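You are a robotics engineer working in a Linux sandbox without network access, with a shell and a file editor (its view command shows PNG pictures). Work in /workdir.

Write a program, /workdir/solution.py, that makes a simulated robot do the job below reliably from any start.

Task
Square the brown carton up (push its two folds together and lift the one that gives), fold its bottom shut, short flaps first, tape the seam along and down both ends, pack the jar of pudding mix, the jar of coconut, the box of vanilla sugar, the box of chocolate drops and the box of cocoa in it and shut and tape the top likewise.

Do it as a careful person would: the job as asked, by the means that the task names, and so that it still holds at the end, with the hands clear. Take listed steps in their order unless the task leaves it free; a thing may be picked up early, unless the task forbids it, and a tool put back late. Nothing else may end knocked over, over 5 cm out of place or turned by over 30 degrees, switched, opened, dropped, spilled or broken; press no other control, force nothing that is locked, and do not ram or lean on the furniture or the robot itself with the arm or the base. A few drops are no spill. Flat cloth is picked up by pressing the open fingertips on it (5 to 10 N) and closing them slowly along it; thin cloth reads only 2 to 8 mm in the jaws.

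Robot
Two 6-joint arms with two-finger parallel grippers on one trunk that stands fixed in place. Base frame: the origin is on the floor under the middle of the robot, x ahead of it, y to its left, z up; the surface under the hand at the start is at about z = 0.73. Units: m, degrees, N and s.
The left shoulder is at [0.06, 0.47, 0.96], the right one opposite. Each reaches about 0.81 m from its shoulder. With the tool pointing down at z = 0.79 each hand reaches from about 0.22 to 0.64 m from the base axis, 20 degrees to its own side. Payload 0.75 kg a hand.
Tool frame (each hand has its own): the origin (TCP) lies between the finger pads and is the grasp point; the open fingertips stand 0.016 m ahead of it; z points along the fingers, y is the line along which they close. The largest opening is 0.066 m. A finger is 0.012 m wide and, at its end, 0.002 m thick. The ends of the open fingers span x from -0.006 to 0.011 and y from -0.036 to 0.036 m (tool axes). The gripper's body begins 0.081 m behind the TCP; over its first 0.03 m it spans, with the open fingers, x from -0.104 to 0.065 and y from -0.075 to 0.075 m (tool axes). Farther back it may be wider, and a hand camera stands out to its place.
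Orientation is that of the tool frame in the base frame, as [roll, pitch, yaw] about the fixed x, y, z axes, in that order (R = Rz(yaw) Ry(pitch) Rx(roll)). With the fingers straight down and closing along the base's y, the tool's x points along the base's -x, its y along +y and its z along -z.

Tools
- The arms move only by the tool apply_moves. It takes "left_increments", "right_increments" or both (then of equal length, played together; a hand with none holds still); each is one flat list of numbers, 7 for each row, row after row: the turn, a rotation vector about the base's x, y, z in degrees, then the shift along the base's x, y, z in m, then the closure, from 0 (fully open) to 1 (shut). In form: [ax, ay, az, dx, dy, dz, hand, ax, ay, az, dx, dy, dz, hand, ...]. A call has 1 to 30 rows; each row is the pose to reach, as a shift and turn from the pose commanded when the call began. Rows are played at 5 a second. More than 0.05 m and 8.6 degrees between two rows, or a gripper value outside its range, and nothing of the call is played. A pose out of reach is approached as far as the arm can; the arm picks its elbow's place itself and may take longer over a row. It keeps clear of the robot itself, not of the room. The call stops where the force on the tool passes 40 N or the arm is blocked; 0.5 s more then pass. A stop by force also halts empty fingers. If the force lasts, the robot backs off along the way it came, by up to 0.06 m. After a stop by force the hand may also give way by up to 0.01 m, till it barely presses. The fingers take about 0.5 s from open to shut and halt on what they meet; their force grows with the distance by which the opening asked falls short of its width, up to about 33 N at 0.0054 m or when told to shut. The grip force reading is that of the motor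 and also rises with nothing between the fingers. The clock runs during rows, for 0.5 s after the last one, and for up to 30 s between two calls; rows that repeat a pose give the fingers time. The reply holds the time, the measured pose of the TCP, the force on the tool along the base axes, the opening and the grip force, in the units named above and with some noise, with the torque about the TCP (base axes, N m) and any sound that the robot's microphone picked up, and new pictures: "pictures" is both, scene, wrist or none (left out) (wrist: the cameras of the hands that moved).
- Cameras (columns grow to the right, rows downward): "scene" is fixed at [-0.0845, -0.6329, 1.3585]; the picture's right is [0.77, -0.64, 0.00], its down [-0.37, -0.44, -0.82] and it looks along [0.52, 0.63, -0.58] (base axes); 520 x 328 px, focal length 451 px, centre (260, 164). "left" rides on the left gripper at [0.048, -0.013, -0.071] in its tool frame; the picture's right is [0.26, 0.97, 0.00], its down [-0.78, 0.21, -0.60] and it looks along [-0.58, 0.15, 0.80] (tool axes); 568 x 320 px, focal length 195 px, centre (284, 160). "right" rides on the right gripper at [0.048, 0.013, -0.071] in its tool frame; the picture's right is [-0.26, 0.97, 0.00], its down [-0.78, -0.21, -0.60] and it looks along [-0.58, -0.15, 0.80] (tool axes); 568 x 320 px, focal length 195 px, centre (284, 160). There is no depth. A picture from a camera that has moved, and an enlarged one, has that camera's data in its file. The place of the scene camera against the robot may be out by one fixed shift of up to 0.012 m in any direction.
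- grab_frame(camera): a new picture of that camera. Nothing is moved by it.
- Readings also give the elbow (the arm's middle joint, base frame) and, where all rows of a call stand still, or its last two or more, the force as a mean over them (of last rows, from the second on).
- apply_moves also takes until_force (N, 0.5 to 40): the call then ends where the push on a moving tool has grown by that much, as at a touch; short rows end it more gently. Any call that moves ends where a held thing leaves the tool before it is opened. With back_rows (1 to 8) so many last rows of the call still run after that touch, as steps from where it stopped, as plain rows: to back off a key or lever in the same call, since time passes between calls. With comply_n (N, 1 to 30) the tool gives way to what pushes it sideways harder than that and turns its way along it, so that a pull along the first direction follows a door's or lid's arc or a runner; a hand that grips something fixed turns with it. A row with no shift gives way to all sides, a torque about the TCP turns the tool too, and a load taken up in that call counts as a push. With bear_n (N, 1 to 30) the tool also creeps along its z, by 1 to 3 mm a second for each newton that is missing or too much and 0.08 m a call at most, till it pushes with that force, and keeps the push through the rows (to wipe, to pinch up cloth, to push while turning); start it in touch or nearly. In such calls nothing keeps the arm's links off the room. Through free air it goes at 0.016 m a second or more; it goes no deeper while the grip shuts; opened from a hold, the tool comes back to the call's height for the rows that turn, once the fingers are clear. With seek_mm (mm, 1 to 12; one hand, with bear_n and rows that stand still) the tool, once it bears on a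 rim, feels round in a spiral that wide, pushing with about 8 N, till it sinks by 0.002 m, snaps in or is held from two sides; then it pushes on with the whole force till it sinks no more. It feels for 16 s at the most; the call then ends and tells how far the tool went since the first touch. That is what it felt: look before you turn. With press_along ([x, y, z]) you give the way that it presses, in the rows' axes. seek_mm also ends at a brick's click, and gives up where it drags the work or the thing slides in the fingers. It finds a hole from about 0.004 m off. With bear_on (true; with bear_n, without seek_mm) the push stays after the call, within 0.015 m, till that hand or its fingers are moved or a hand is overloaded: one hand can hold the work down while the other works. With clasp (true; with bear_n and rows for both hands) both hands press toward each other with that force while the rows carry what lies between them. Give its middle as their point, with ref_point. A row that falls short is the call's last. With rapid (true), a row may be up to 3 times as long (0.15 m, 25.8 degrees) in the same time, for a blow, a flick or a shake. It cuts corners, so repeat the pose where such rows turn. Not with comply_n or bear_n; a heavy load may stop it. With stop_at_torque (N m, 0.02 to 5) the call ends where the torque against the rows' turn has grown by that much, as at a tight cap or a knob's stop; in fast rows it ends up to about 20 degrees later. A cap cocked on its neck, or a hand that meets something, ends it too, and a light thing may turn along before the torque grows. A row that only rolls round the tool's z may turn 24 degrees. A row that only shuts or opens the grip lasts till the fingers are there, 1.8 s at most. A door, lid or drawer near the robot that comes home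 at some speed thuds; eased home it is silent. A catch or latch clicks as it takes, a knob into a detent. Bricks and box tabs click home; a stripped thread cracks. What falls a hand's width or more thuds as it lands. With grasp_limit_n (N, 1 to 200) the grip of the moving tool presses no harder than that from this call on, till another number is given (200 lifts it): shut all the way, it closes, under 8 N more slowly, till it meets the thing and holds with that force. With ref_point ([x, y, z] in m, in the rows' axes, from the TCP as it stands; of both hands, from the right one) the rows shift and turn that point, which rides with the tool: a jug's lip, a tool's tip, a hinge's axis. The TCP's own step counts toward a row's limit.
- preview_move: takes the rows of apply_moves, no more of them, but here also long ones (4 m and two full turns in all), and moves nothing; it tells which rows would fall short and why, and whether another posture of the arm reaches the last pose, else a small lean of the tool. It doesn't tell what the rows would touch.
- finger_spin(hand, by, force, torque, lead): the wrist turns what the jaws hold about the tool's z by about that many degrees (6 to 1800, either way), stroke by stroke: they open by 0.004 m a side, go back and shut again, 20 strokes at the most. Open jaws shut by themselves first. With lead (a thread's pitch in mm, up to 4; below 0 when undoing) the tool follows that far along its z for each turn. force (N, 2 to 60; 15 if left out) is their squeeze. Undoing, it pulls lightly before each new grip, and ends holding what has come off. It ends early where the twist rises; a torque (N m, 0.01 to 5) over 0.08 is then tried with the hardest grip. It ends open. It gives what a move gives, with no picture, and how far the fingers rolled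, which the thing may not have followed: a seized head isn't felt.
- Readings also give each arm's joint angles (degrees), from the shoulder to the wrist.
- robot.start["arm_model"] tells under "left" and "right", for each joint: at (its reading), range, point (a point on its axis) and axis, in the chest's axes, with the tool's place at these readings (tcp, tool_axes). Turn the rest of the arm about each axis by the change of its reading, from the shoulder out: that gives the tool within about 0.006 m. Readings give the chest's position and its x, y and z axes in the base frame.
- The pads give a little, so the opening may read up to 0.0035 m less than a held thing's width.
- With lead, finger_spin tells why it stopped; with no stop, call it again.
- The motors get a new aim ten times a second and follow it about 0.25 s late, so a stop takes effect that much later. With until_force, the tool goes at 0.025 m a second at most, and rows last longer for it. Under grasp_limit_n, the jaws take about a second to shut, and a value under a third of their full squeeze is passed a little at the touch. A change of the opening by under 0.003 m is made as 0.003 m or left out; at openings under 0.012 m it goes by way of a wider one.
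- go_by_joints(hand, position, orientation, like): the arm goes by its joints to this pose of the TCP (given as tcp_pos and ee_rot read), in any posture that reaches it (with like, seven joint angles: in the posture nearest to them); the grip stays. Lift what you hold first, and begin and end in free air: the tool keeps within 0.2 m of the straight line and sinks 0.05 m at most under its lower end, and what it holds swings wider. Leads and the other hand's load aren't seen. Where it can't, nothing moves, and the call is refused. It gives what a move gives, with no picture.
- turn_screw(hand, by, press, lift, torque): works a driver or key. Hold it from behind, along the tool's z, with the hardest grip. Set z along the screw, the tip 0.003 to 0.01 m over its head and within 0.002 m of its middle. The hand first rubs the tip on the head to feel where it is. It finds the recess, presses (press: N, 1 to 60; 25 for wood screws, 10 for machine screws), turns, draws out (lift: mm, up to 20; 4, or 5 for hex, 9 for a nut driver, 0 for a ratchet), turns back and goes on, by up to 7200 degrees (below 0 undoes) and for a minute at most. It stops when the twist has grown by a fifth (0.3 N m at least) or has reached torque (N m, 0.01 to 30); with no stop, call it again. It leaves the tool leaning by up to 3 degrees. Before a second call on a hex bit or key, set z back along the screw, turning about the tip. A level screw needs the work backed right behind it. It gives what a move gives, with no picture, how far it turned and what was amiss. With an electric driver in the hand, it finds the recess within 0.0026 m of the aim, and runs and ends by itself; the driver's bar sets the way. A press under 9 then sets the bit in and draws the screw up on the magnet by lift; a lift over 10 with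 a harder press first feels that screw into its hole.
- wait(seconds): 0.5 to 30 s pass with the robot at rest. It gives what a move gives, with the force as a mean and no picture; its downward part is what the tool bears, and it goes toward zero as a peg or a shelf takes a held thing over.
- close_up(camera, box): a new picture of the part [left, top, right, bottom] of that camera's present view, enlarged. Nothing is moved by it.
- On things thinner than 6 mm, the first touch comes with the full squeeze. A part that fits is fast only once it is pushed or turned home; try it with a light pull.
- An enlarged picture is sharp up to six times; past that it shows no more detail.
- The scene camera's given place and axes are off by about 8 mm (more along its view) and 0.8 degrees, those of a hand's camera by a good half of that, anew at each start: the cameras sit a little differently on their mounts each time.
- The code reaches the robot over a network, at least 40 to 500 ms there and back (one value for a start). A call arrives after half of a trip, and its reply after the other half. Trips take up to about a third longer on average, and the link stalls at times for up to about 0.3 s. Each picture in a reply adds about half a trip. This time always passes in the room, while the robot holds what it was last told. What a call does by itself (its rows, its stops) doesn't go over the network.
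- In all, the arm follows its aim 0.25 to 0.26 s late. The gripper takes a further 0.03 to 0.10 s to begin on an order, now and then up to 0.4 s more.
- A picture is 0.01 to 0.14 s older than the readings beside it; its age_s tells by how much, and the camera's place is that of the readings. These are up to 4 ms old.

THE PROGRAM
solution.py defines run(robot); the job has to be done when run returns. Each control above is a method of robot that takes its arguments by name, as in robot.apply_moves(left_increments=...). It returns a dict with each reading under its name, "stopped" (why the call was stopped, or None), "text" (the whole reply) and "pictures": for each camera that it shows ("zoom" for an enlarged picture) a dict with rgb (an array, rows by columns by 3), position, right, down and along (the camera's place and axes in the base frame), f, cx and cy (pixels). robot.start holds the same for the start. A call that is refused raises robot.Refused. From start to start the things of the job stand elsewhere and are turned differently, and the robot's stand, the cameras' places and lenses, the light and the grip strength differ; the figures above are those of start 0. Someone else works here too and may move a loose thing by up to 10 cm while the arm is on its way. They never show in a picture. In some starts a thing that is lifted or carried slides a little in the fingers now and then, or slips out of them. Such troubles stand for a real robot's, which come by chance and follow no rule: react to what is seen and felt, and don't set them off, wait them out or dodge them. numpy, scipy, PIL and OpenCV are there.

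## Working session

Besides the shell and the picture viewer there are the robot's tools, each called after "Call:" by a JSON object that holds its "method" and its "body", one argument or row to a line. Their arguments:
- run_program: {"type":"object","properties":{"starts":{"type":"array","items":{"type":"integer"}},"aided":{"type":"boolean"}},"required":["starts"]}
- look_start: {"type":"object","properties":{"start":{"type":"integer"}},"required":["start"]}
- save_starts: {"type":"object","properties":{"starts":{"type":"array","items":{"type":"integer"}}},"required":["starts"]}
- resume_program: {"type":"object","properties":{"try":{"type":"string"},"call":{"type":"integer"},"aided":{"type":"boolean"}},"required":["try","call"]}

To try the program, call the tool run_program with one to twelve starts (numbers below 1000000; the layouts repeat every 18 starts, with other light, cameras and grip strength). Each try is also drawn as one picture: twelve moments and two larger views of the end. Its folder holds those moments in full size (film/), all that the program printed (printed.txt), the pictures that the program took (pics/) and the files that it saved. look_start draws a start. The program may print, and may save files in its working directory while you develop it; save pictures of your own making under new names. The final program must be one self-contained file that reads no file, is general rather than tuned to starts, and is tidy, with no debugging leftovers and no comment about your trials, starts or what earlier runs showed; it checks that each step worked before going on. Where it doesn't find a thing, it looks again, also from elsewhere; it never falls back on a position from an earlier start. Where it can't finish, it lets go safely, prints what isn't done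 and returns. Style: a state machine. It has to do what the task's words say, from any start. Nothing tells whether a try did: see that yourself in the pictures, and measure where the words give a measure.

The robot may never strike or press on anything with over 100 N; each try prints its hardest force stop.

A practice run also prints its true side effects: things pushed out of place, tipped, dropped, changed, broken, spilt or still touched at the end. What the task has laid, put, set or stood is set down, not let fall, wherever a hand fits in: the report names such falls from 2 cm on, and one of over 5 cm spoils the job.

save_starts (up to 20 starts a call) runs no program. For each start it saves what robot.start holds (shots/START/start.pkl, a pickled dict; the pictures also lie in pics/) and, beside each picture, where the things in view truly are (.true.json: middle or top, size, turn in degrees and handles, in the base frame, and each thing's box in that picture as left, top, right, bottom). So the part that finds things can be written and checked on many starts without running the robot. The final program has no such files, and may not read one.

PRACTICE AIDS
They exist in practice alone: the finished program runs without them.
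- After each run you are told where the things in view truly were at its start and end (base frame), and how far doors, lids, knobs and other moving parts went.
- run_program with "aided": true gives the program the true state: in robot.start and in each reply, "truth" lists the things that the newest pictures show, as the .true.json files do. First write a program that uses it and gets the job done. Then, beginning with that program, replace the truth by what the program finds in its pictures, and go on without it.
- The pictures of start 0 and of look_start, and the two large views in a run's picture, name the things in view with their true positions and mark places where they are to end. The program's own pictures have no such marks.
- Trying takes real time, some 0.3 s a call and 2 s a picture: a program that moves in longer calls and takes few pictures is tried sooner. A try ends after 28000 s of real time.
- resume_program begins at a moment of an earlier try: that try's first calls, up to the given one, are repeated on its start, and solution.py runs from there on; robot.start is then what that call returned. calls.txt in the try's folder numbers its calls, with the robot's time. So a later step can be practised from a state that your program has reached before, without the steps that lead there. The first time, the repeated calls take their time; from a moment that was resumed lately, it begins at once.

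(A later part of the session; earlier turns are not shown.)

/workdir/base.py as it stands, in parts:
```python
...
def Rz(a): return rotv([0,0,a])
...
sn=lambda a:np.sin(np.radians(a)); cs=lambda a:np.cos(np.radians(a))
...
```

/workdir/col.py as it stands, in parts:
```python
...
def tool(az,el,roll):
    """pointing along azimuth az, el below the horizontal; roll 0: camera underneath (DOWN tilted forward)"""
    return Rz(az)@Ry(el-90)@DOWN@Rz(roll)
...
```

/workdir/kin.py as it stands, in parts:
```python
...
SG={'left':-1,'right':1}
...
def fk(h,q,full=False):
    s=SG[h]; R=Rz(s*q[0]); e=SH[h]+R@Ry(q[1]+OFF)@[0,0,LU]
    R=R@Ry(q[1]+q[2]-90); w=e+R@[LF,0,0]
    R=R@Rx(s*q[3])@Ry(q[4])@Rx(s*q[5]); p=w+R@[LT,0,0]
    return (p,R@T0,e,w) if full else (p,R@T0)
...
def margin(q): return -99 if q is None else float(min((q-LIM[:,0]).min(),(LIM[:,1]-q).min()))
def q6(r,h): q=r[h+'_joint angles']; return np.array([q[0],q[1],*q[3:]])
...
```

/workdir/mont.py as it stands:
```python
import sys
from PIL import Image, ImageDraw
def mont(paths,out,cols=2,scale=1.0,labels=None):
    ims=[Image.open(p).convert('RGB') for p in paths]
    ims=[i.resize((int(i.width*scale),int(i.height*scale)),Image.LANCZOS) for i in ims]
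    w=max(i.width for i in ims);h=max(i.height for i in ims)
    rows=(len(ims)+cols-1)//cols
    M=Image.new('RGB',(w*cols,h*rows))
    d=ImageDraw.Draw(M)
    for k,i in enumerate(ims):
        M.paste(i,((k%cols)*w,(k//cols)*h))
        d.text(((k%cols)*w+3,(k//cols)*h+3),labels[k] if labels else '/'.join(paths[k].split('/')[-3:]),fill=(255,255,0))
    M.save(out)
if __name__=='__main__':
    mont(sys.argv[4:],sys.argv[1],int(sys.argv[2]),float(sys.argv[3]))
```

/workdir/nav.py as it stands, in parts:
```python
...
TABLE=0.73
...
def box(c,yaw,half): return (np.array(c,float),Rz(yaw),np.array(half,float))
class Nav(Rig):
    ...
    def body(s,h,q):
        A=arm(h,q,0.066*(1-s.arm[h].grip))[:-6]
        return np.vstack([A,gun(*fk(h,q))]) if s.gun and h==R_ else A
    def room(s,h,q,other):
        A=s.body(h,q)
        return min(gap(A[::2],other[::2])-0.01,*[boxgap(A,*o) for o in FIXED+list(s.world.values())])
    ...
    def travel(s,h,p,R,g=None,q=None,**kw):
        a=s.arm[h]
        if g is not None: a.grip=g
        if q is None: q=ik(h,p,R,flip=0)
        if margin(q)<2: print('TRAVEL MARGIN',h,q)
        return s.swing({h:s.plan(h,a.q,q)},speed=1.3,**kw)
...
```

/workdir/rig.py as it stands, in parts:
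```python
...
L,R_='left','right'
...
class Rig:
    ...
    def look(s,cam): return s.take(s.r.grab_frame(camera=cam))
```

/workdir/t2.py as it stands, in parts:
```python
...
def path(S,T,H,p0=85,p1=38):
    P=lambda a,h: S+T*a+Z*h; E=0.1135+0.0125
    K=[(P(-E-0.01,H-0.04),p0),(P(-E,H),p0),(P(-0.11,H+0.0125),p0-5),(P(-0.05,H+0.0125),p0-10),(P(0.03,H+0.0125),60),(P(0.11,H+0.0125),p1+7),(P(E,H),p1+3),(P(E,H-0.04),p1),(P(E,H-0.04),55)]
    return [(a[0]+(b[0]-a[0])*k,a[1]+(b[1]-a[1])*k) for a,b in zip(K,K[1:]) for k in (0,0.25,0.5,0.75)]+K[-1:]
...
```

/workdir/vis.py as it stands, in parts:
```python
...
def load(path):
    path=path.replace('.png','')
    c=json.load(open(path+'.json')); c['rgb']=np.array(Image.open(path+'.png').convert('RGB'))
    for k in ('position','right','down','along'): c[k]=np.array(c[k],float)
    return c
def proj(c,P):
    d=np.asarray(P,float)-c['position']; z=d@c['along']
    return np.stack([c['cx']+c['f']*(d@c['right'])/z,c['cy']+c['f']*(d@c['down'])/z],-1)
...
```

```bash
cd /workdir; python lay.py; ls runs/063*/ runs/063*/film runs/063*/pics | head -80; cat shots/3/pics/000_scene.true.json | head -c 5000
```

```text
0 [ 0.425 -0.115] 0.0 gun None leaf []
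1 [ 0.349 -0.221] 14.0 gun None leaf ([0.728, -0.344], -97.0, [0.42, 0.193, 0.265])
2 [ 0.475 -0.065] 0.0 gun None leaf []
3 [ 0.295 -0.153] 2.0 gun None leaf ([0.637, -0.24], -91.0, [0.42, 0.193, 0.265])
4 [ 0.397 -0.267] -4.0 gun None leaf ([0.704, -0.29], -90.0, [0.42, 0.193, 0.265])
5 [ 0.364 -0.14 ] 4.0 gun None leaf []
6 [ 0.478 -0.081] 10.0 gun None leaf []
7 [ 0.42  -0.304] -27.0 gun ([0.558, -0.69], 13.0) leaf []
8 [ 0.388 -0.12 ] -4.0 gun ([0.436, -0.532], -9.0) leaf []
9 [ 0.488 -0.117] -13.0 gun None leaf []
10 [ 0.32  -0.133] 16.0 gun ([0.426, -0.463], 10.0) leaf []
11 [ 0.473 -0.099] 9.0 gun None leaf []
12 [ 0.399 -0.211] -13.0 gun ([0.494, -0.615], 17.0) leaf []
13 [ 0.357 -0.221] 25.0 gun None leaf []
14 [ 0.375 -0.265] 0.0 gun ([0.404, -0.681], 10.0) leaf []
15 [ 0.411 -0.166] 5.0 gun None leaf ([0.797, -0.151], -103.0, [0.42, 0.193, 0.265])
16 [ 0.367 -0.149] 16.0 gun None leaf []
17 [ 0.355 -0.101] 21.0 gun None leaf []
runs/063_start15/:
calls.txt
film
film.png
log.pkl
pics
printed.txt
solution.py

runs/063_start15/film:
00_404s.png
01_404s.png
02_405s.png
03_425s.png
04_432s.png
05_454s.png
06_454s.png
07_461s.png
08_474s.png
09_484s.png
10_489s.png
11_496s.png

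runs/063_start15/pics:
231_scene.json
231_scene.png
232_scene.json
232_scene.png
247_scene.json
247_scene.png
248_zoom.json
248_zoom.png
254_scene.json
254_scene.png
255_zoom.json
255_zoom.png
263_scene.json
263_scene.png
264_zoom.json
264_zoom.png
268_scene.json
268_scene.png
269_zoom.json
269_zoom.png
279_scene.json
279_scene.png
280_zoom.json
280_zoom.png
286_scene.json
286_scene.png
287_zoom.json
287_zoom.png
289_scene.json
289_scene.png
290_zoom.json
290_zoom.png
292_right.json
292_right.png
{"time_s": 0.0, "things": [{"name": "brown carton", "centre": [0.294, -0.153, 0.732], "size": [0.22, 0.101, 0.004], "yaw": -88.0, "tilt": 0, "foot_top_z": [0.73, 0.733]}, {"name": "jar of pudding mix", "centre": [0.489, 0.02, 0.763], "size": [0.054, 0.054, 0.066], "yaw": -91.0, "tilt": 0, "foot_top_z": [0.73, 0.796], "box": [216, 88, 237, 113]}, {"name": "brown carton inside", "top": [0.25, -0.155, 0.808], "size": [0.208, 0.138], "yaw": -88.0}, {"name": "jar of coconut", "centre": [0.369, 0.117, 0.763], "size": [0.054, 0.054, 0.066], "yaw": -114.0, "tilt": 0, "foot_top_z": [0.73, 0.796]}, {"name": "box of vanilla sugar", "centre": [0.352, 0.02, 0.748], "size": [0.07, 0.04, 0.036], "yaw": -91.0, "tilt": 0, "foot_top_z": [0.73, 0.766], "box": [219, 139, 241, 156]}, {"name": "box of chocolate drops", "centre": [0.548, 0.14, 0.749], "size": [0.08, 0.045, 0.038], "yaw": 109.0, "tilt": 0, "foot_top_z": [0.73, 0.768], "box": [188, 72, 202, 95]}, {"name": "box of cocoa", "centre": [0.339, 0.208, 0.761], "size": [0.052, 0.045, 0.062], "yaw": -154.0, "tilt": 0, "foot_top_z": [0.73, 0.792], "box": [156, 158, 176, 167]}, {"name": "brown carton back top flap", "centre": [0.389, -0.299, 0.741], "handles": [[0.419, -0.298, 0.741]], "moves": "turns", "axis": [-0.04, 1.0, 0.0], "pivot": [0.351,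 -0.301, 0.741], "now": 0.0, "shut_open": [90.0, 0.0], "box": [299, 116, 375, 146]}, {"name": "brown carton back wall", "centre": [0.3, -0.303, 0.741], "moves": "turns", "axis": [-1.0, -0.04, 0.0], "pivot": [0.305, -0.413, 0.739], "now": 178.0, "shut_open": [90.0, 0.0], "box": [301, 139, 381, 181]}, {"name": "brown carton front top flap", "centre": [0.383, -0.149, 0.732], "handles": [[0.413, -0.148, 0.732]], "moves": "turns", "axis": [0.04, -1.0, 0.0], "pivot": [0.345, -0.151, 0.732], "now": 0.0, "shut_open": [90.0, 0.0], "box": [249, 122, 302, 147]}, {"name": "brown carton left top flap", "centre": [0.378, -0.114, 0.738], "handles": [[0.407, -0.113, 0.738]], "moves": "turns", "axis": [-0.04, 1.0, -0.03], "pivot": [0.339, -0.116, 0.738], "now": 0.0, "shut_open": [90.0, 0.0], "box": [249, 123, 300, 152]}, {"name": "brown carton left wall", "centre": [0.293, -0.118, 0.738], "moves": "turns", "axis": [-1.0, -0.04, 0.0], "pivot": [0.296, -0.193, 0.739], "now": 2.0, "shut_open": [90.0, 0.0], "box": [250, 147, 305, 185]}, {"name": "brown carton back bottom flap", "centre": [0.212, -0.306, 0.741], "handles": [[0.183, -0.343, 0.741]], "moves": "turns", "axis": [0.04, -1.0, 0.0], "pivot": [0.25, -0.305, 0.741], "now": 0.0, "shut_open": [90.0, 0.0], "box": [306, 174, 384, 203]}, {"name": "carton leaflet", "centre": [0.637, -0.24, 0.863], "size": [0.42, 0.193, 0.265], "yaw": -91.0, "tilt": 0, "foot_top_z": [0.73, 0.995], "box": [237, 0, 406, 86]}, {"name": "brown carton front bottom flap", "centre": [0.205, -0.157, 0.732], "handles": [[0.174, -0.122, 0.732]], "moves": "turns", "axis": [-0.04, 1.0, 0.0], "pivot": [0.244, -0.155, 0.732], "now": 0.0, "shut_open": [90.0, 0.0], "box": [304, 181, 308, 203]}, {"name": "brown carton left bottom flap", "centre": [0.208, -0.121, 0.738], "handles":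 [[0.179, -0.146, 0.739]], "moves": "turns", "axis": [0.04, -1.0, 0.03], "pivot": [0.246, -0.12, 0.738], "now": 0.0, "shut_open": [90.0, 0.0], "box": [254, 180, 306, 206]}]}
```

View /workdir/view/a.png

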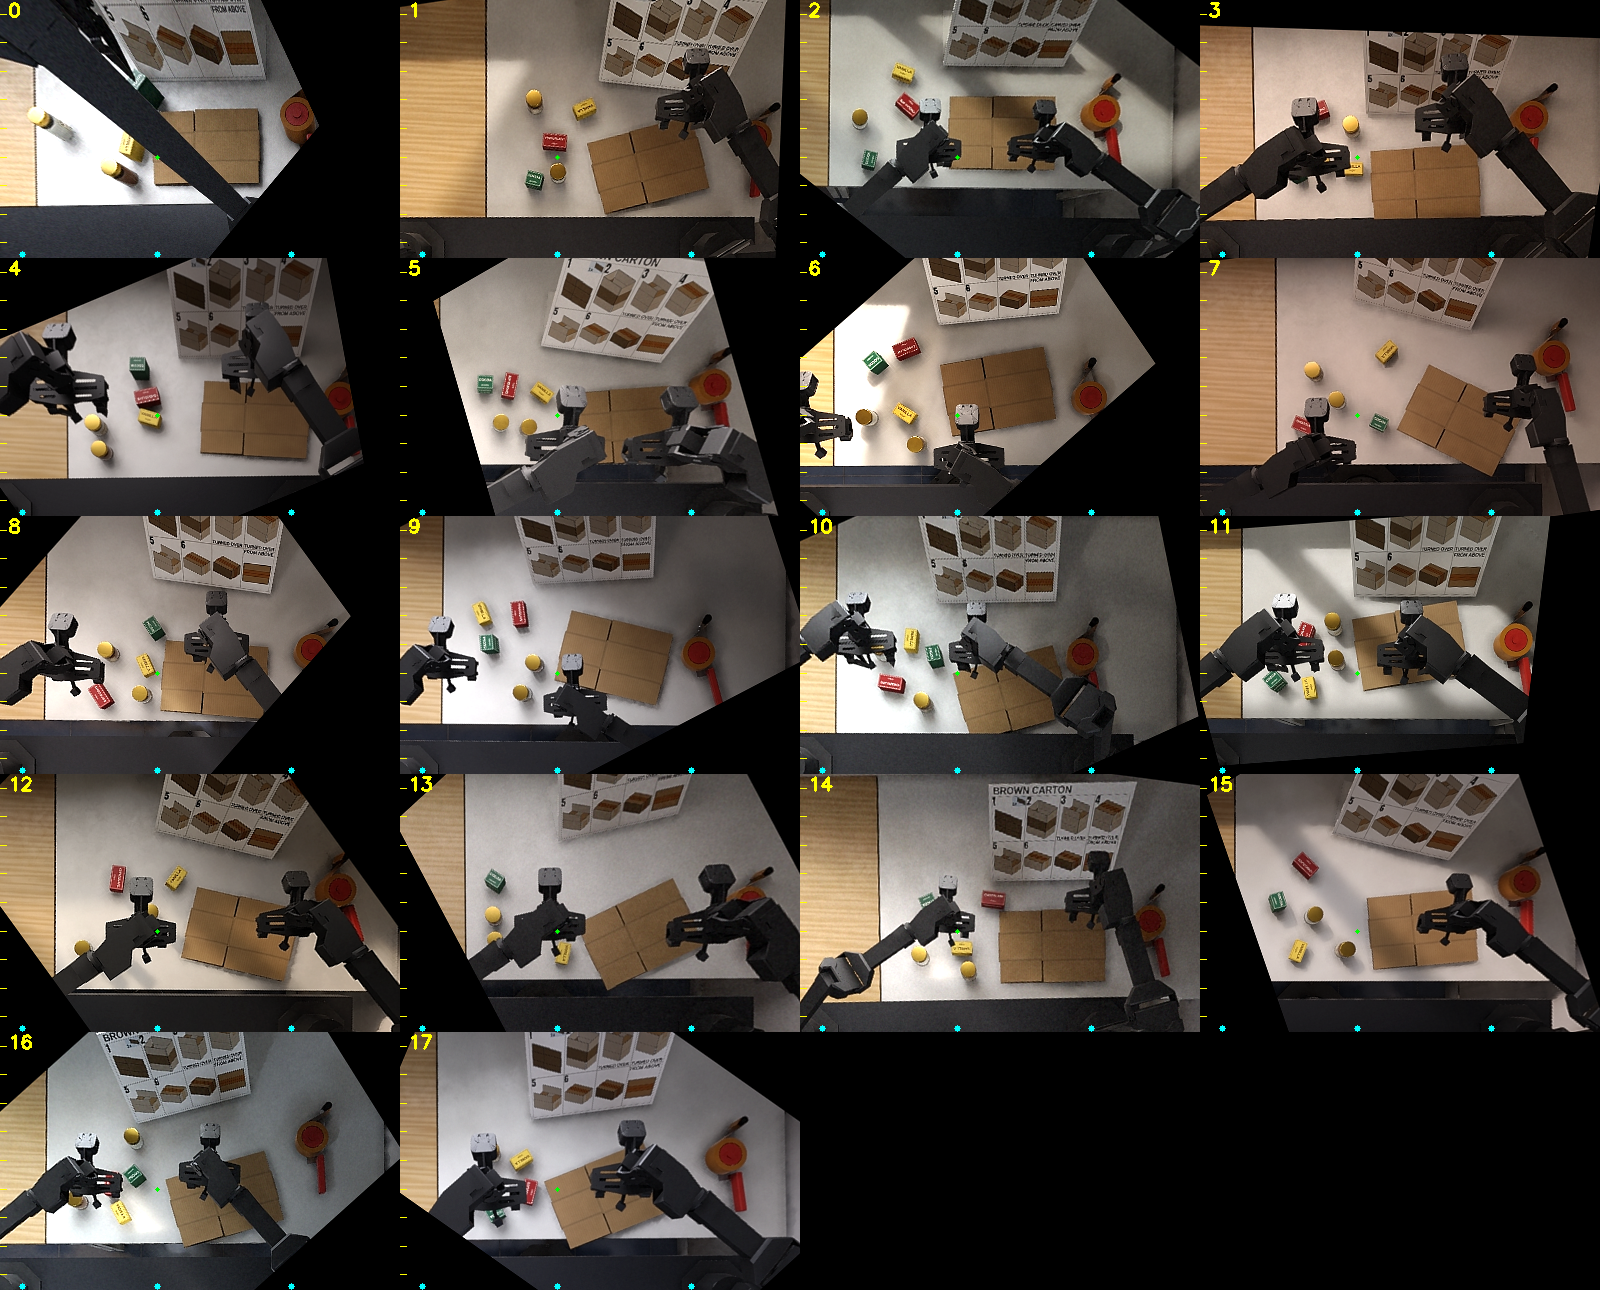

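```bash
cd /workdir; cut -c1-200 runs/064*/printed.txt | tail -75
```

```text
   wall want [-118.    0.  -41.] at [-108.   -0.  -43.] off [-2. -6. 18.] p 78 Tq 0.77 dq [-1.  -0.2 -2.1] op 0.0224  rip
   wall want [-118.    0.  -33.] at [-107.   -0.  -33.] off [-2. -6. 18.] p 78 Tq 0.74 dq [-1.  -0.1 -2.2] op 0.0224  rip
   wall want [-118.    0.  -23.] at [-107.   -1.  -23.] off [-2. -5. 18.] p 78 Tq 0.72 dq [-1.  -0.4 -2.2] op 0.0224 
   wall want [-118.    0.  -13.] at [-107.   -1.  -14.] off [-2. -5. 19.] p 78 Tq 0.77 dq [-0.9 -0.7 -2.3] op 0.0224  rip
   wall want [-118.    0.   -4.] at [-106.   -2.   -3.] off [-2. -3. 18.] p 78 Tq 0.86 dq [-0.7 -0.6 -2.3] op 0.0227 
   wall want [-118.    0.    1.] at [-103.   -1.    7.] off [-2. -3. 15.] p 78 Tq 0.46 dq [-0.9  0.4 -0.8] op 0.0227 
   wall want [-118.    0.   11.] at [-100.   -1.   10.] off [-2. -2. 15.] p 78 Tq 0.36 dq [-0.6 -0.1 -0.3] op 0.0227 
   wall want [-118.    0.   14.] at [-99.  -1.  15.] off [-2. -1. 14.] p 78 Tq 0.31 dq [-0.6  0.1 -0.2] op 0.0224 
   wall want [-118.    0.   19.] at [-96.  -1.  17.] off [-2. -1. 16.] p 78 Tq 0.16 dq [-0.3 -0.3  0.1] op 0.022 
up bB=90.3 fB=90.0 lB=90.0 rB=90.0 w=89.7 | mid [ 0.422 -0.127  0.856] u [ 0.  0. -1.] v [-0.85  0.53 -0.  ] FL [-1.  2. 13.] FR [ -6.  -3. -13.] [2. 0. 6.] [ -5.   6. -17.]
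   edge want [-86.   0.  20.] at [-73.   3.  17.] off [-2. -2. 16.] p 78 Tq -0.4 dq [0.  0.5 0.2] op 0.022 
mid bB=90.3 fB=90.0 lB=90.0 rB=90.0 w=89.7 | mid [ 0.422 -0.127  0.856] u [ 0.  0. -1.] v [-0.85  0.53 -0.  ] FL [ 0.  0. 13.] FR [20. 12.  4.] [ 2. -0.  6.] [ -3.   4. -19.]
   top want [-53.   0.  17.] at [-48.   1.  22.] off [-3. -3. 16.] p 73 Tq -0.09 dq [ 0.3  0.1 -0.5] op 0.022  snap, rip
   top want [-28.   0.  22.] at [-22.   1.  22.] off [-5. -4. 16.] p 66 Tq -0.03 dq [ 0.4  0.2 -0.6] op 0.022  rip
   top want [-2.  0. 22.] at [ 4.  3. 23.] off [-7. -5. 16.] p 58 Tq 0.06 dq [ 0.2 -0.2 -0.4] op 0.022  rip
   top want [24.  0. 23.] at [29. -0. 23.] off [-8. -5. 16.] p 51 Tq 0.08 dq [ 0.3 -0.1 -0.7] op 0.022  rip
   top want [49.  0. 23.] at [50. -0. 23.] off [-8. -5. 16.] p 44 Tq 0.19 dq [-0.  -0.1 -1.2] op 0.022  rip
TIGHT left -0.009 0.014
rehold bB=86.0 bT=-2.4 fB=86.1 lB=89.5 rB=89.5 w=89.7 | mid [ 0.422 -0.132  0.856] u [-0.  0. -1.] v [-0.84  0.54  0.  ] FL [10. -8. 22.] FR [ 0. -6.  1.] [-3. -4. 19.] [ -4.  -0. -12.]
   top want [70.  0. 23.] at [71. -2. 23.] off [-9. -4. 16.] p 38 Tq 0.11 dq [ 0.4 -0.4 -1.3] op 0.022  rip
   top want [91.  0. 23.] at [91. -1. 22.] off [-9. -3. 16.] p 32 Tq 0.17 dq [ 0.2 -0.2 -1.1] op 0.022  rip
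   far want [99.  0. 22.] at [98.  2. 22.] off [-9. -5. 16.] p 32 Tq 0.37 dq [ 0.  -0.1 -0.7] op 0.022  rip
   far want [106.   0.  22.] at [104.   2.  22.] off [-8. -6. 16.] p 32 Tq 0.38 dq [-0.  -0.1 -0.9] op 0.022 
   far want [112.   0.  22.] at [110.   1.  22.] off [-8. -6. 16.] p 32 Tq 0.41 dq [-0.  -0.1 -0.7] op 0.022 
   far want [118.   0.  22.] at [123.   1.  12.] off [-9. -7. 16.] p 32 Tq -0.32 dq [ 1.  -0.3  0.4] op 0.0217 
   round want [117.   0.  12.] at [119.  -1.  15.] off [ 0. -6. 16.] p 32 Tq -0.96 dq [ 1.7 -0.5  1.6] op 0.022 
   down want [119.   0.   5.] at [118.  -2.  17.] off [ 0. -5.  9.] p 32 Tq -0.69 dq [ 1.6 -0.2  1.9] op 0.022 
   down want [118.   0.   7.] at [118.  -3.  16.] off [ 0. -3.  3.] p 32 Tq -0.43 dq [1.3 0.2 0.7] op 0.022 
   down want [118.   0.   6.] at [118.  -5.  16.] off [ 0. -0. -3.] p 32 Tq 0.0 dq [0.3 0.1 0.1] op 0.022 
   down want [118.   0.   6.] at [121.  -6.  13.] off [ 0.  3. -7.] p 32 Tq 0.15 dq [-0.3 -0.3 -0.4] op 0.022 
   down want [121.   0.   3.] at [122.  -5.  11.] off [  0.   6. -12.] p 32 Tq 0.49 dq [-0.8 -0.3 -1.2] op 0.0217 
   down want [122.   0.   1.] at [124.  -4.   9.] off [  0.   9. -17.] p 32 Tq 0.8 dq [-1.5 -0.4 -1.8] op 0.022 
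   down want [124.   0.  -1.] at [126.  -3.   6.] off [  0.  10. -21.] p 32 Tq 0.91 dq [-1.8 -0.4 -2.2] op 0.022 
   down want [126.   0.  -4.] at [129.  -1.   0.] off [  0.  11. -24.] p 32 Tq 0.89 dq [-1.7 -0.5 -1.9] op 0.0227 
   down want [129.   0. -10.] at [132.  -1.  -5.] off [  0.  11. -27.] p 32 Tq 0.9 dq [-1.7 -0.4 -2.3] op 0.0231 
   down want [132.   0. -15.] at [133.  -3.  -8.] off [  0.  13. -31.] p 32 Tq 1.4 dq [-2.4 -0.3 -3.5] op 0.0234 
FAR right [-0.0088  0.0098  0.0237]
   down want [133.   0. -18.] at [134.  -4. -10.] off [  0.  15. -36.] p 32 Tq 1.71 dq [-2.8 -0.3 -4.4] op 0.0238 
   down want [134.   0. -20.] at [125.  18. -56.] off [  0.   4. -14.] p 32 Tq -0.1 dq [ 0.8 -0.3  0.5] op 0.0227 
down bB=86.2 bT=-1.1 fB=86.1 lB=89.4 rB=89.5 w=89.8 | mid [ 0.427 -0.134  0.856] u [ 0.  0. -1.] v [-0.86  0.52 -0.  ] FL [ 1.  1. 17.] FR [-0.  2.  1.] [ 1. -4. 19.] [ 4. -2. -6.]
   cut want [125.   0. -56.] at [121.  12. -82.] off [ 0. -3.  2.] p 40 Tq 0.03 dq [0.9 0.1 0.7] op 0.0227 
   cut want [121.   0. -82.] at [132.   2. -90.] off [ 0. -4.  6.] p 48 Tq -0.2 dq [ 0.7 -0.4  1.6] op 0.0227  snap
   cut want [132.   0. -90.] at [143.  -4. -87.] off [ 0. -2.  5.] p 56 Tq -0.1 dq [ 0.1 -0.4  1.8] op 0.0227 
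   cut want [143.   0. -87.] at [154.  -3. -82.] off [0. 0. 2.] p 64 Tq -0.17 dq [-0.  -0.3  2. ] op 0.0227 
    want [150.   0. -50.] at [155.   5. -55.] off [-3. -3.  5.] p 50 Tq -0.55 dq [ 1.1 -0.6  0.6] op 0.0227 
    want [170.   0. -50.] at [171.   2. -53.] off [-3. -4.  7.] p 50 Tq -0.32 dq [ 0.6 -0.1  0.9] op 0.0227 
    want [170.   0. 100.] at [174.  -0. 100.] off [-6. -4.  7.] p 50 Tq -0.2 dq [0.6 0.5 0.7] op 0.0227 
clear bB=86.3 bT=0.8 fB=86.1 lB=89.4 rB=89.5 w=89.8 | mid [ 0.425 -0.124  0.856] u [-0. -0. -1.] v [-0.86  0.5   0.  ] FL [ 11. -11.   3.] FR [  1. -14. -11.] [ -3.   3. -15.] [-5.  2. -5.]
TRAVEL MARGIN right None
Traceback (most recent call last):
  File "solution.py", line 40, in run
    b.travel(R_,*aim(R_,S-T*0.11+z*(H-0.03)+n*0.1,al-30,35,0.3)); rep(b,'view',R_)
    ~~~~~~~~^^^^^^^^^^^^^^^^^^^^^^^^^^^^^^^^^^^^^^^^^^^^^^^^^^^^
  File "/workdir/nav.py", line 46, in travel
    return s.swing({h:s.plan(h,a.q,q)},speed=1.3,**kw)
                      ~~~~~~^^^^^^^^^
  File "/workdir/nav.py", line 22, in plan
    r0,r1=s.room(h,q0,other),s.room(h,q1,other); p0,p1=fk(h,q0)[0],fk(h,q1)[0]
                             ~~~~~~^^^^^^^^^^^^
  File "/workdir/nav.py", line 18, in room
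    A=s.body(h,q)
  File "/workdir/nav.py", line 15, in body
    A=arm(h,q,0.066*(1-s.arm[h].grip))[:-6]
      ~~~^^^^^^^^^^^^^^^^^^^^^^^^^^^^^
  File "/workdir/col.py", line 18, in arm
    p,R,e,w=fk(h,q,True); t=np.linspace(0,1,8)[:,None]
            ~~^^^^^^^^^^
  File "/workdir/kin.py", line 8, in fk
    s=SG[h]; R=Rz(s*q[0]); e=SH[h]+R@Ry(q[1]+OFF)@[0,0,LU]
                    ~^^^
TypeError: 'NoneType' object is not subscriptable
```

```bash
cd /workdir; cut -c1-170 runs/063*/printed.txt | tail -62; python - <<'E'
import re
t=open('/workdir/runs/058_start15/printed.txt').read()
print(t[-2500:])
E
```

```text
TIME 0 sim 404.4 real 0
    want [-140.    0.  -52.] at [-139.    2.  -55.] off [-2. -6. 15.] p 78 F [ -3.  -3. -11.] op 0.022 
    want [-135.    0.  -52.] at [-137.   -3.  -49.] off [-1. -5. 13.] p 78 F [-13. -18.   1.] op 0.022 
   seek want [-137.    0.  -50.] at [-127.    2.  -53.] off [-1. -6. 15.] p 78 F [-13. -17.  -1.] op 0.022 
   seek want [-127.    0.  -50.] at [-127.    3.  -51.] off [-1. -8. 16.] p 78 F [-16. -18.   0.] op 0.022 
   press want [-127.    0.  -50.] at [-123.    3.  -50.] off [-1. -9. 16.] p 78 F [-16. -18.  -0.] op 0.022 
   wall want [-127.    0.  -38.] at [-122.    2.  -36.] off [ -1. -10.  14.] p 78 F [ -0.   8. -12.] op 0.022 
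   wall want [-127.    0.  -24.] at [-122.   -0.  -20.] off [ -1. -10.  12.] p 78 F [  3.  14. -12.] op 0.022 
   wall want [-127.    0.   -8.] at [-122.   -0.   -6.] off [ -1. -10.  11.] p 78 F [  3.  14. -12.] op 0.022 
   wall want [-127.    0.   -2.] at [-122.   -1.   -0.] off [ -1. -10.  10.] p 78 F [  5.  15. -11.] op 0.022 
   wall want [-127.    0.    4.] at [-119.   -2.    6.] off [-1. -9.  9.] p 78 F [  6.  14. -11.] op 0.022 
   wall want [-127.    0.   10.] at [-116.   -2.    8.] off [-1. -8.  9.] p 78 F [  3.   8. -10.] op 0.022 
   wall want [-127.    0.   12.] at [-113.   -1.   12.] off [-1. -7. 10.] p 78 F [  4.   8. -12.] op 0.022 
up bB=90.3 fB=90.0 lB=90.0 rB=90.0 w=89.8 | mid [ 0.427 -0.129  0.856] u [-0. -0. -1.] v [-0.86  0.51  0.  ] FL [-2.  1. 14.] FR [ -7.  -5. -12.] [3. 0. 6.] [  1.  -3. -1
   edge want [-103.    0.   12.] at [-111.   -0.   12.] off [-1. -7. 10.] p 78 F [-14. -18.   6.] op 0.022  rip
   top want [-91.   0.  12.] at [-106.   -0.   11.] off [ 3. -7. 10.] p 78 F [-15. -16.   7.] op 0.0224 
   top want [-86.   0.  11.] at [-98.   1.   9.] off [ 7. -7. 10.] p 78 F [-15. -17.   7.] op 0.0231 
   top want [-78.   0.   9.] at [-97.   1.   9.] off [13. -8. 10.] p 78 F [-16. -17.   6.] op 0.0231 
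   top want [-77.   0.   9.] at [-71.  -7.  14.] off [11. -4. 10.] p 78 F [ -7. -15.   9.] op 0.0234  rip
mid bB=90.3 fB=90.0 lB=90.0 rB=90.0 w=89.8 | mid [ 0.427 -0.129  0.856] u [-0.  0. -1.] v [-0.86  0.51  0.  ] FL [-0.  0. 15.] FR [14. 10.  9.] [3. 0. 6.] [ 3. -4.  4.]
   top want [-51.   0.  14.] at [-40.  -3.  14.] off [ 8. -2. 10.] p 72 F [ -6. -16.   8.] op 0.0224  rip
   top want [-20.   0.  14.] at [-10.  -2.  13.] off [ 5. -1. 10.] p 64 F [ -3. -16.   3.] op 0.0224  rip
   top want [10.  0. 13.] at [14.  2. 12.] off [ 3. -2. 10.] p 55 F [-2.  1.  3.] op 0.0224  rip, rip
   top want [34.  0. 12.] at [36. -0. 11.] off [ 3. -2. 10.] p 48 F [-3.  2.  3.] op 0.0224  rip
TIGHT left -0.006 0.024
rehold bB=90.1 fB=89.7 lB=89.8 rB=89.8 w=89.8 | mid [ 0.427 -0.13   0.856] u [-0.  0. -1.] v [-0.86  0.51  0.  ] FL [ 17. -16.  20.] FR [ 1. -4.  3.] [-0. -5. 18.] [ 0. -
   top want [56.  0. 11.] at [59. -3. 10.] off [ 2. -0. 10.] p 42 F [-6. 11. -2.] op 0.0224  rip
   top want [79.  0. 10.] at [79.  1.  9.] off [ 2. -1. 10.] p 35 F [-8. 12.  0.] op 0.0224  rip
   top want [99.  0.  9.] at [100.   1.   8.] off [ 2. -2. 10.] p 32 F [-9. 11. -0.] op 0.0224  rip
end bB=90.2 fB=89.8 lB=89.9 rB=89.9 w=89.8 | mid [ 0.427 -0.13   0.856] u [-0.  0. -1.] v [-0.86  0.51  0.  ] FL [ 9. -9. 20.] FR [  2. -14.  -0.] [-1. -5. 18.] [-0. -2. 
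   far want [106.   0.   8.] at [104.  -0.   8.] off [ 2. -1. 10.] p 32 F [-9. 11.  1.] op 0.0224  rip
   far want [110.   0.   8.] at [109.   0.   7.] off [ 2. -1. 10.] p 32 F [-10.  11.  -0.] op 0.0227 
   far want [115.   0.   8.] at [114.  -0.   7.] off [ 2. -1. 10.] p 32 F [-10.  12.   0.] op 0.0227 
   far want [120.   0.   8.] at [120.  -1.   6.] off [ 2. -1. 10.] p 32 F [-9. 11.  0.] op 0.0227 
   far want [126.   0.   8.] at [133.   3.  -7.] off [ 1. -2. 10.] p 32 F [-9. 11. -5.] op 0.0217 
   round want [133.   0. -10.] at [132.   2. -15.] off [ 0. -4. 10.] p 32 F [2. 0. 2.] op 0.0217 
   down want [132.   0. -27.] at [125.   1. -29.] off [ 0. -4. 11.] p 32 F [ 4. -1.  2.] op 0.0217 
   down want [125.   0. -41.] at [120.  -1. -41.] off [ 0. -4. 11.] p 32 F [ 6. -0.  1.] op 0.022 
   down want [120.   0. -53.] at [118.  -1. -54.] off [ 0. -3. 11.] p 32 F [ 6. -0.  2.] op 0.0224 
down bB=90.2 fB=89.8 lB=89.9 rB=89.9 w=89.8 | mid [ 0.427 -0.13   0.856] u [-0.  0. -1.] v [-0.86  0.51  0.  ] FL [ 4. -2. 18.] FR [-5.  3.  2.] [-1. -5. 18.] [-8.  1. -6
   cut want [118.   0. -54.] at [116.   5. -58.] off [ 0. -6. 14.] p 40 F [ 11. -16.  -6.] op 0.0224 
   cut want [116.   0. -58.] at [122.  -2. -56.] off [ 0. -5. 13.] p 48 F [ 12. -14.  -3.] op 0.0224 
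    want [170.   0. -50.] at [173.   1. -46.] off [-2. -5. 10.] p 50 F [-9. 13. -6.] op 0.0224 
    want [170.   0. 100.] at [174.  -3. 101.] off [-4. -3.  9.] p 50 F [ -9.  16. -15.] op 0.0224  snap
off bB=90.3 bT=0.3 fB=89.7 lB=90.0 rB=90.0 w=89.8 | mid [ 0.427 -0.13   0.856] u [-0. -0. -1.] v [-0.86  0.51  0.  ] FL [-14.  12.  -5.] FR [  0. -19. -14.] [ -5.   5. -1
clear bB=90.3 bT=0.4 fB=89.7 lB=90.0 rB=90.0 w=89.8 | mid [ 0.427 -0.125  0.856] u [-0.  0. -1.] v [-0.87  0.5   0.  ] FL [ 12. -11.   3.] FR [ -0. -13. -12.] [ -1.   4. 
view bB=90.3 fB=89.7 fT=1.2 lB=90.0 rB=90.0 w=89.8 | mid [ 0.427 -0.125  0.856] u [-0.  0. -1.] v [-0.87  0.5   0.  ] FL [ 9. -8.  1.] FR [ 1. -0.  2.] [ -2.   7. -14.] [
57  0.  ] FL [-10.  18.   1.] FR [ -9. -10.  -4.] [ 4.  3. -2.] [-1. -2.  1.]
60 bB=63.5 fB=7.0 lB=87.7 rB=88.2 w=89.4 | mid [ 0.425 -0.132  0.856] u [-0.  0. -1.] v [-0.86  0.51  0.  ] FL [ 5. -3.  9.] FR [ -9. -11.  -1.] [6. 3. 7.] [-0. -2.  0.]
100 bB=90.3 bT=3.8 fB=1.3 lB=90.0 rB=90.0 w=89.4 | mid [ 0.429 -0.127  0.856] u [-0. -0. -1.] v [-0.86  0.51  0.  ] FL [ 5. -3. 10.] FR [ 9. 10. -2.] [ 6. -2. 16.] [-2. -1.  0.]
0.0567
32 bB=90.3 bT=2.6 fB=29.4 lB=90.0 rB=90.0 w=89.4 | mid [ 0.429 -0.128  0.856] u [ 0.  0. -1.] v [-0.86  0.51 -0.  ] FL [-8. 19. 11.] FR [-10. -13.   3.] [12.  3. 17.] [-0. -3.  2.]
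64 bB=90.3 bT=4.5 fB=61.4 lB=90.0 rB=90.0 w=89.4 | mid [ 0.43  -0.126  0.856] u [-0. -0. -1.] v [-0.86  0.51  0.  ] FL [ 11. -13.   4.] FR [-10.  -9.   7.] [ 9. -0. 17.] [0. 2. 8.]
95 bB=90.3 bT=4.9 fB=90.3 fT=-0.7 lB=90.0 rB=90.0 w=89.4 | mid [ 0.43  -0.125  0.856] u [-0. -0. -1.] v [-0.86  0.51  0.  ] FL [ 11. -14.   6.] FR [-1. -2. 17.] [ 3. -2. 17.] [ 2.  5. 16.]
free bB=52.9 fB=52.6 fT=2.0 lB=87.4 rB=87.5 w=89.5 | mid [ 0.427 -0.13   0.856] u [ 0. -0. -1.] v [-0.86  0.51 -0.  ] FL [-2.  0. -7.] FR [ 2.  1. -7.] [  2.   0. -12.] [ 2. -2. -0.]
TIME 3 sim 363.2 real 196
{'name': 'red tape gun', 'centre': [0.534, -0.572, 0.759], 'size': [0.307, 0.125, 0.058], 'yaw': 0.0, 'tilt': 0, 'foot_top_z': [0.73, 0.788], 'handles': [[0.44, -0.589, 0.759]]}
0 [array([-23.0595,  33.6189, 129.0671, 146.9017,  31.64  ,  12.8391]), array([-23.0595,  23.6867, 130.6593, 137.3816,  25.0281,  23.6298]), array([-23.0595,  14.4175, 130.4735, 118.917 ,  19.1028,  43.4996])]
[ 0.6 -0.5 -0.8 -0.  -0.1 -0.1]
gun 0.022 {'name': 'red tape gun', 'centre': [0.531, -0.574, 0.845], 'size': [0.307, 0.125, 0.058], 'yaw': -1.0, 'tilt': 6, 'foot_top_z': [0.801, 0.89], 'handles': [[0.438, -0.59, 0.855]]} [ 0.4828 -0.5877  0.8441]
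TIME 4 sim 384.9 real 235
held bB=90.3 bT=0.9 fB=90.1 fT=1.4 lB=90.0 rB=90.0 w=89.8 | mid [ 0.427 -0.129  0.856] u [ 0. -0. -1.] v [-0.86  0.51 -0.  ] FL [ 1. -6. 13.] FR [  4.  -3. -10.] [ 2. -4. 16.] [-3.  0. -6.]
TIME 5 sim 393.7 real 259
before bB=90.3 bT=0.9 fB=90.3 lB=90.0 rB=90.0 w=89.8 | mid [ 0.427 -0.129  0.856] u [ 0. -0. -1.] v [-0.86  0.51 -0.  ] FL [ 0. -3. 14.] FR [-17.  -7. -10.] [ 3. -4. 16.] [ -2.   1. -10.]
     [{'name': 'red tape gun', 'centre': [0.572, -0.222, 1.003], 'size': [0.307, 0.125, 0.058], 'yaw': -47.0, 'tilt': 88, 'foot_top_z': [0.841, 1.166], 'handles': [[0.547, -0.202, 1.093]]}]
[ 0.5743 -0.2182  1.005 ]
TIME 6 sim 404.0 real 290
```

```bash
cd /workdir; cat > t4.py <<'E'
import pickle,json,glob
from kin import *
from vis import *
for s in range(18):
    st=pickle.load(open(f'shots/{s}/start.pkl','rb')); line=f'{s:2d} chest {np.round(st["chest position"],4)}'
    for h in SG:
        p,R=fk(h,q6(st,h)); line+=f' | {h[0]} fk {np.round((p-st[h+"_tcp_pos"])*1000,1)}'
        c=load(f'shots/{s}/pics/000_{h}'); E=[]
        for t in json.load(open(f'shots/{s}/pics/000_{h}.true.json'))['things']:
            if 'box' in t and 'size' in t and t['name'].startswith(('jar','box')):
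                l,tp,r,bt=t['box']
                if l<2 or tp<2 or r>566 or bt>318: continue
                if t['name'].startswith('jar'): P=np.array([[0.027*cs(a),0.027*sn(a),zz] for a in range(0,360,15) for zz in (-0.033,0.033)])
                else: P=np.array([[a,b,d] for a in(-.5,.5) for b in(-.5,.5) for d in(-.5,.5)])*t['size']@Rz(t['yaw']).T
                uv=proj(c,P+t['centre']); e=np.r_[uv.min(0),uv.max(0)]-t['box']
                if abs(e[0]-e[2])<3 and abs(e[1]-e[3])<3: E.append([(e[0]+e[2])/2,(e[1]+e[3])/2])
        if E: line+=f' px {np.round(np.mean(E,0),1)} sd {np.round(np.std(E,0),1)} n{len(E)} f{c["f"]:.0f}'
    print(line)
print(st.keys()); print(st['text'][:1500])
E
python t4.py
```

```text
 0 chest [-0.0001  0.      0.9601] | l fk [ 0.  -0.6 -0.1] px [3.2 1.4] sd [3.3 1.8] n4 f195 | r fk [-0.1  0.4  0.1]
 1 chest [-0.      0.0002  0.9599] | l fk [ 0.1  0.5 -0.2] | r fk [ 0.2  0.2 -0.2]
 2 chest [ 0.     -0.      0.9599] | l fk [ 0.1 -0.  -0.1] px [ -4.5 -12.6] sd [0.7 0.9] n3 f195 | r fk [ 0.3  0.2 -0.4]
 3 chest [-0.0002 -0.      0.9598] | l fk [ 0.6 -0.5 -0.4] px [ 0.2 -1.3] sd [1.8 2. ] n5 f195 | r fk [-0.   0.3  0.3]
 4 chest [-0.0001 -0.0001  0.9601] | l fk [-0.3 -0.4  0.1] px [ 0.1 -3.4] sd [0.4 0.5] n5 f195 | r fk [0.4 0.5 0.2]
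 5 chest [-0.     -0.      0.9601] | l fk [ 0.1 -0.1 -0.4] px [0.5 8.5] sd [0.7 0.9] n5 f195 | r fk [-0.   0.4 -0.5]
 6 chest [-0.0002 -0.      0.9599] | l fk [ 0.  -0.5  0.4] px [-0.6 -5. ] sd [1.6 2.3] n3 f195 | r fk [-0.1  0.1 -0.5] px [-11.4   5.3] sd [0. 0.] n1 f195
 7 chest [-0.     -0.0001  0.96  ] | l fk [ 0.4 -0.1  0.4] px [-9.7 -6. ] sd [1.9 2.5] n3 f195 | r fk [ 0.2  0.4 -0. ]
 8 chest [-0.   -0.    0.96] | l fk [ 0.1 -0.5  0.6] px [-10.4   4.5] sd [1.  1.4] n3 f195 | r fk [ 0.3  0.3 -0.1]
 9 chest [0.0001 0.0001 0.9599] | l fk [ 0.1 -0.6 -0.1] px [-3.5  1.3] sd [0.3 0.8] n3 f195 | r fk [-0.1  0.5 -0.5] px [ -4.3 -14.7] sd [0. 0.] n1 f195
10 chest [-0.     -0.0002  0.96  ] | l fk [ 0.1 -0.4 -0.5] px [ 8.3 -9.8] sd [0.8 1.1] n3 f195 | r fk [ 0.3  0.4 -0.7]
11 chest [-0.0001 -0.0001  0.9598] | l fk [-0.1 -0.3  0.2] px [ 3.3 -7.8] sd [0.5 0.5] n5 f195 | r fk [ 0.   0.6 -0.4]
12 chest [-0.0001 -0.      0.96  ] | l fk [ 0.7 -0.1 -0.4] px [-5.3  0.5] sd [1.  0.9] n4 f195 | r fk [0.1 0.6 0.2]
13 chest [ 0.0002 -0.      0.96  ] | l fk [ 0.3 -0.  -0.2] px [-10.9  -0.2] sd [2.1 0.9] n3 f195 | r fk [0.2 0.6 0.2]
14 chest [0.   0.   0.96] | l fk [ 0.4  0.1 -0.4] px [ 2.9 10.9] sd [3.7 3.7] n3 f195 | r fk [0.1 0.1 0.3]
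15 chest [0.0002 0.0001 0.9601] | l fk [ 0.4  0.2 -0.1] | r fk [-0.   0.2 -0.2]
16 chest [-0.     -0.0001  0.9601] | l fk [-0.1 -0.6 -0.1] px [-1.2  5.2] sd [0.9 0.7] n5 f195 | r fk [-0.   0.6 -0.1] px [11.5 13.4] sd [0. 0.] n1 f195
17 chest [-0.0001  0.      0.9599] | l fk [ 0.1 -0.  -0.1] px [4.4 0.5] sd [1.5 2.1] n5 f195 | r fk [0.2 0.4 0.4] px [-3.7 -2.5] sd [0. 0.] n1 f195
dict_keys(['stopped', 'text', 'clock', 'left_tcp_pos', 'left_ee_rot', 'left_wrist_force', 'left_torque', 'left_opening', 'left_grasp_force', 'left_joint angles', 'left_elbow', 'right_tcp_pos', 'right_ee_rot', 'right_wrist_force', 'right_torque', 'right_opening', 'right_grasp_force', 'right_joint angles', 'right_elbow', 'chest position', 'chest axes', 'pictures', 'arm_model'])
clock: 0.0
left_tcp_pos: [0.3093, 0.1739, 1.0591]
left_ee_rot: [179.4, -0.4, 180.0]
left_wrist_force: [0.1, 0.2, -1.3]
left_torque: [-0.02, 0.02, -0.02]
left_opening: 0.066
left_grasp_force: 0.0
left_joint angles: [49.9, 5.8, 0.0, 83.0, 0.0, 92.0, 49.9]
left_elbow: [0.1179, 0.4019, 1.2521]
right_tcp_pos: [0.3382, -0.1062, 1.0351]
right_ee_rot: [-179.4, -0.4, -179.9]
right_wrist_force: [0.3, 0.5, -0.1]
right_torque: [0.0, 0.0, -0.01]
right_opening: 0.066
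right_grasp_force: 0.0
right_joint angles: [52.6, 20.5, 0.0, 66.6, 0.0, 93.6, 52.5]
right_elbow: [0.1581, -0.3419, 1.2201]
chest position: [-0.0001, 0.0, 0.9599]
chest axes: [[1.0, 0.0, 0.0], [0.0, 1.0, 0.0], [0.0, 0.0, 1.0]]
```

```bash
cd /workdir; python mont.py view/m.png 3 1.0 shots/2/pics/000_left.png shots/2/pics/000_right.png shots/7/pics/000_left.png shots/7/pics/000_right.png shots/10/pics/000_left.png shots/10/pics/000_right.png shots/14/pics/000_left.png shots/14/pics/000_right.png shots/6/pics/000_right.png
```

```text
(no output)
```

View /workdir/view/m.png

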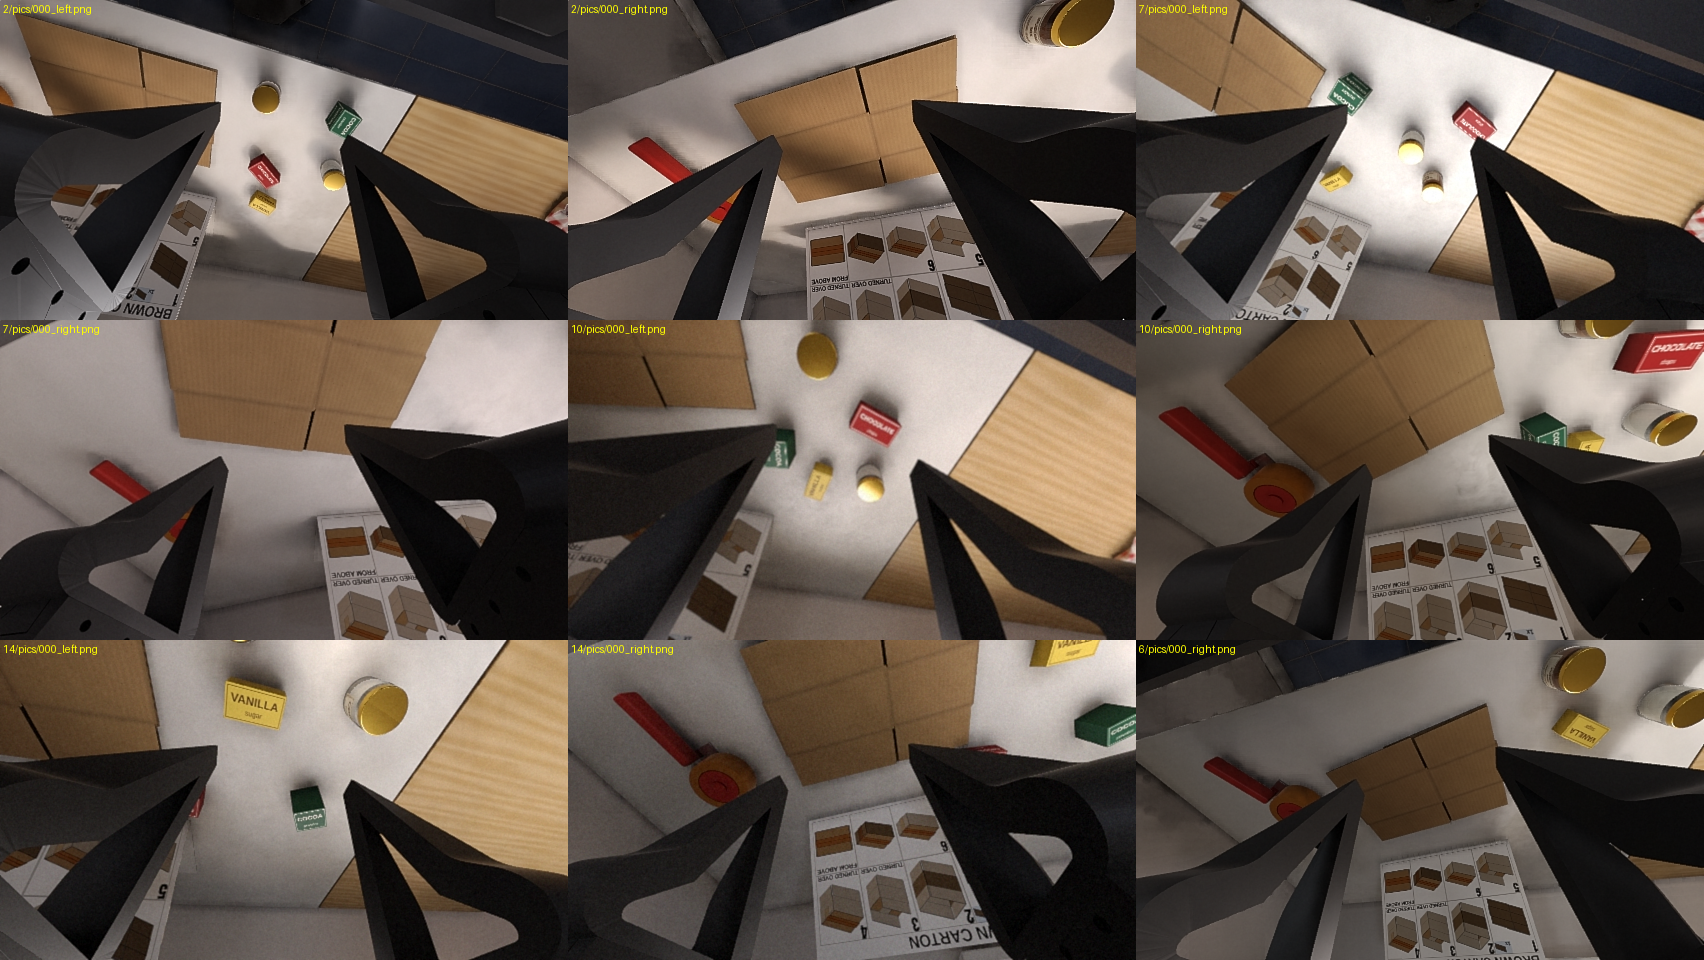

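```bash
cd /workdir; cp solution.py old064.py
cat > solution.py <<'E'
import sys,time; sys.path.insert(0,'/workdir')
from st import *
from vis import proj
def run(robot):
    b=Nav(robot); T={t['name']:t for t in robot.start['truth']}
    t=T['brown carton inside']; G=Rz(t['yaw']+90); C=np.array([*t['top'][:2],TABLE])+0.045*G[:,0]; M=C-0.075*G[:,1]
    corners=np.array([M+G@[a*0.125,c*0.185,0] for a in(-1,1) for c in(-1,1)])
    b.world['stuff']=box([0.5,0,0.73],0,[0.5,1,0.07]); b.world['leaf']=box([C[0]+0.4,-0.25,0.86],0,[0.2,0.4,0.14])
    park={L:([0.3,0.4,1.0],DOWN),R_:([0.3,-0.55,1.0],DOWN)}; rng=np.random.default_rng(1); log=[]
    for h,o in ((R_,L),(L,R_)):
        b.travel(o,*park[o]); other=b.body(o,b.arm[o].q); n=0
        for i in range(6000):
            base=np.degrees(np.arctan2(*(M-SH[h])[1::-1])); R=tool(base+rng.uniform(-60,60),rng.uniform(30,95),rng.uniform(-170,170) if i%2 else rng.uniform(-40,40))
            p=M+[rng.uniform(-0.15,0.15),rng.uniform(-0.2,0.25),rng.uniform(0.1,0.27)]; q=ik(h,p,R,flip=0)
            if margin(q)<8 or q[4]<15 or abs(q[3])>100: continue
            c0=robot.start['pictures'][h]; R0=rpy(robot.start[h+'_ee_rot']); c={**c0,'position':p+R@CAM[h],**{k:R@R0.T@c0[k] for k in('right','down','along')}}
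            uv=proj(c,corners); m=proj(c,M)
            if ((corners-c['position'])@c['along']).min()<0.08 or not(150<m[0]<420 and 40<m[1]<130) or ((uv>0)&(uv<[568,320])).all(1).sum()<3: continue
            if b.room(h,q,other)<0.03: continue
            try: b.travel(h,p,R,g=float(n%3==2))
            except RuntimeError: continue
            r=b.look(h); log.append((h,{k:v for k,v in r.items() if k!='pictures'},b.last[h+'_joint angles'],b.last[h+'_opening'],r['pictures'][h],b.last[h+'_wrist_force'],b.last[h+'_torque'],b.arm[h].way.copy())); n+=1
            if n==14: break
        print(h,n,b.last['clock'])
    b.travel(L,*park[L]); r=b.look('scene'); log.append(('scene',{k:v for k,v in r.items() if k!='pictures'},None,None,r['pictures']['scene']))
    pickle.dump((C,G,log,robot.start['truth']),open('cal.pkl','wb'))
E
```

```text
(no output)
```

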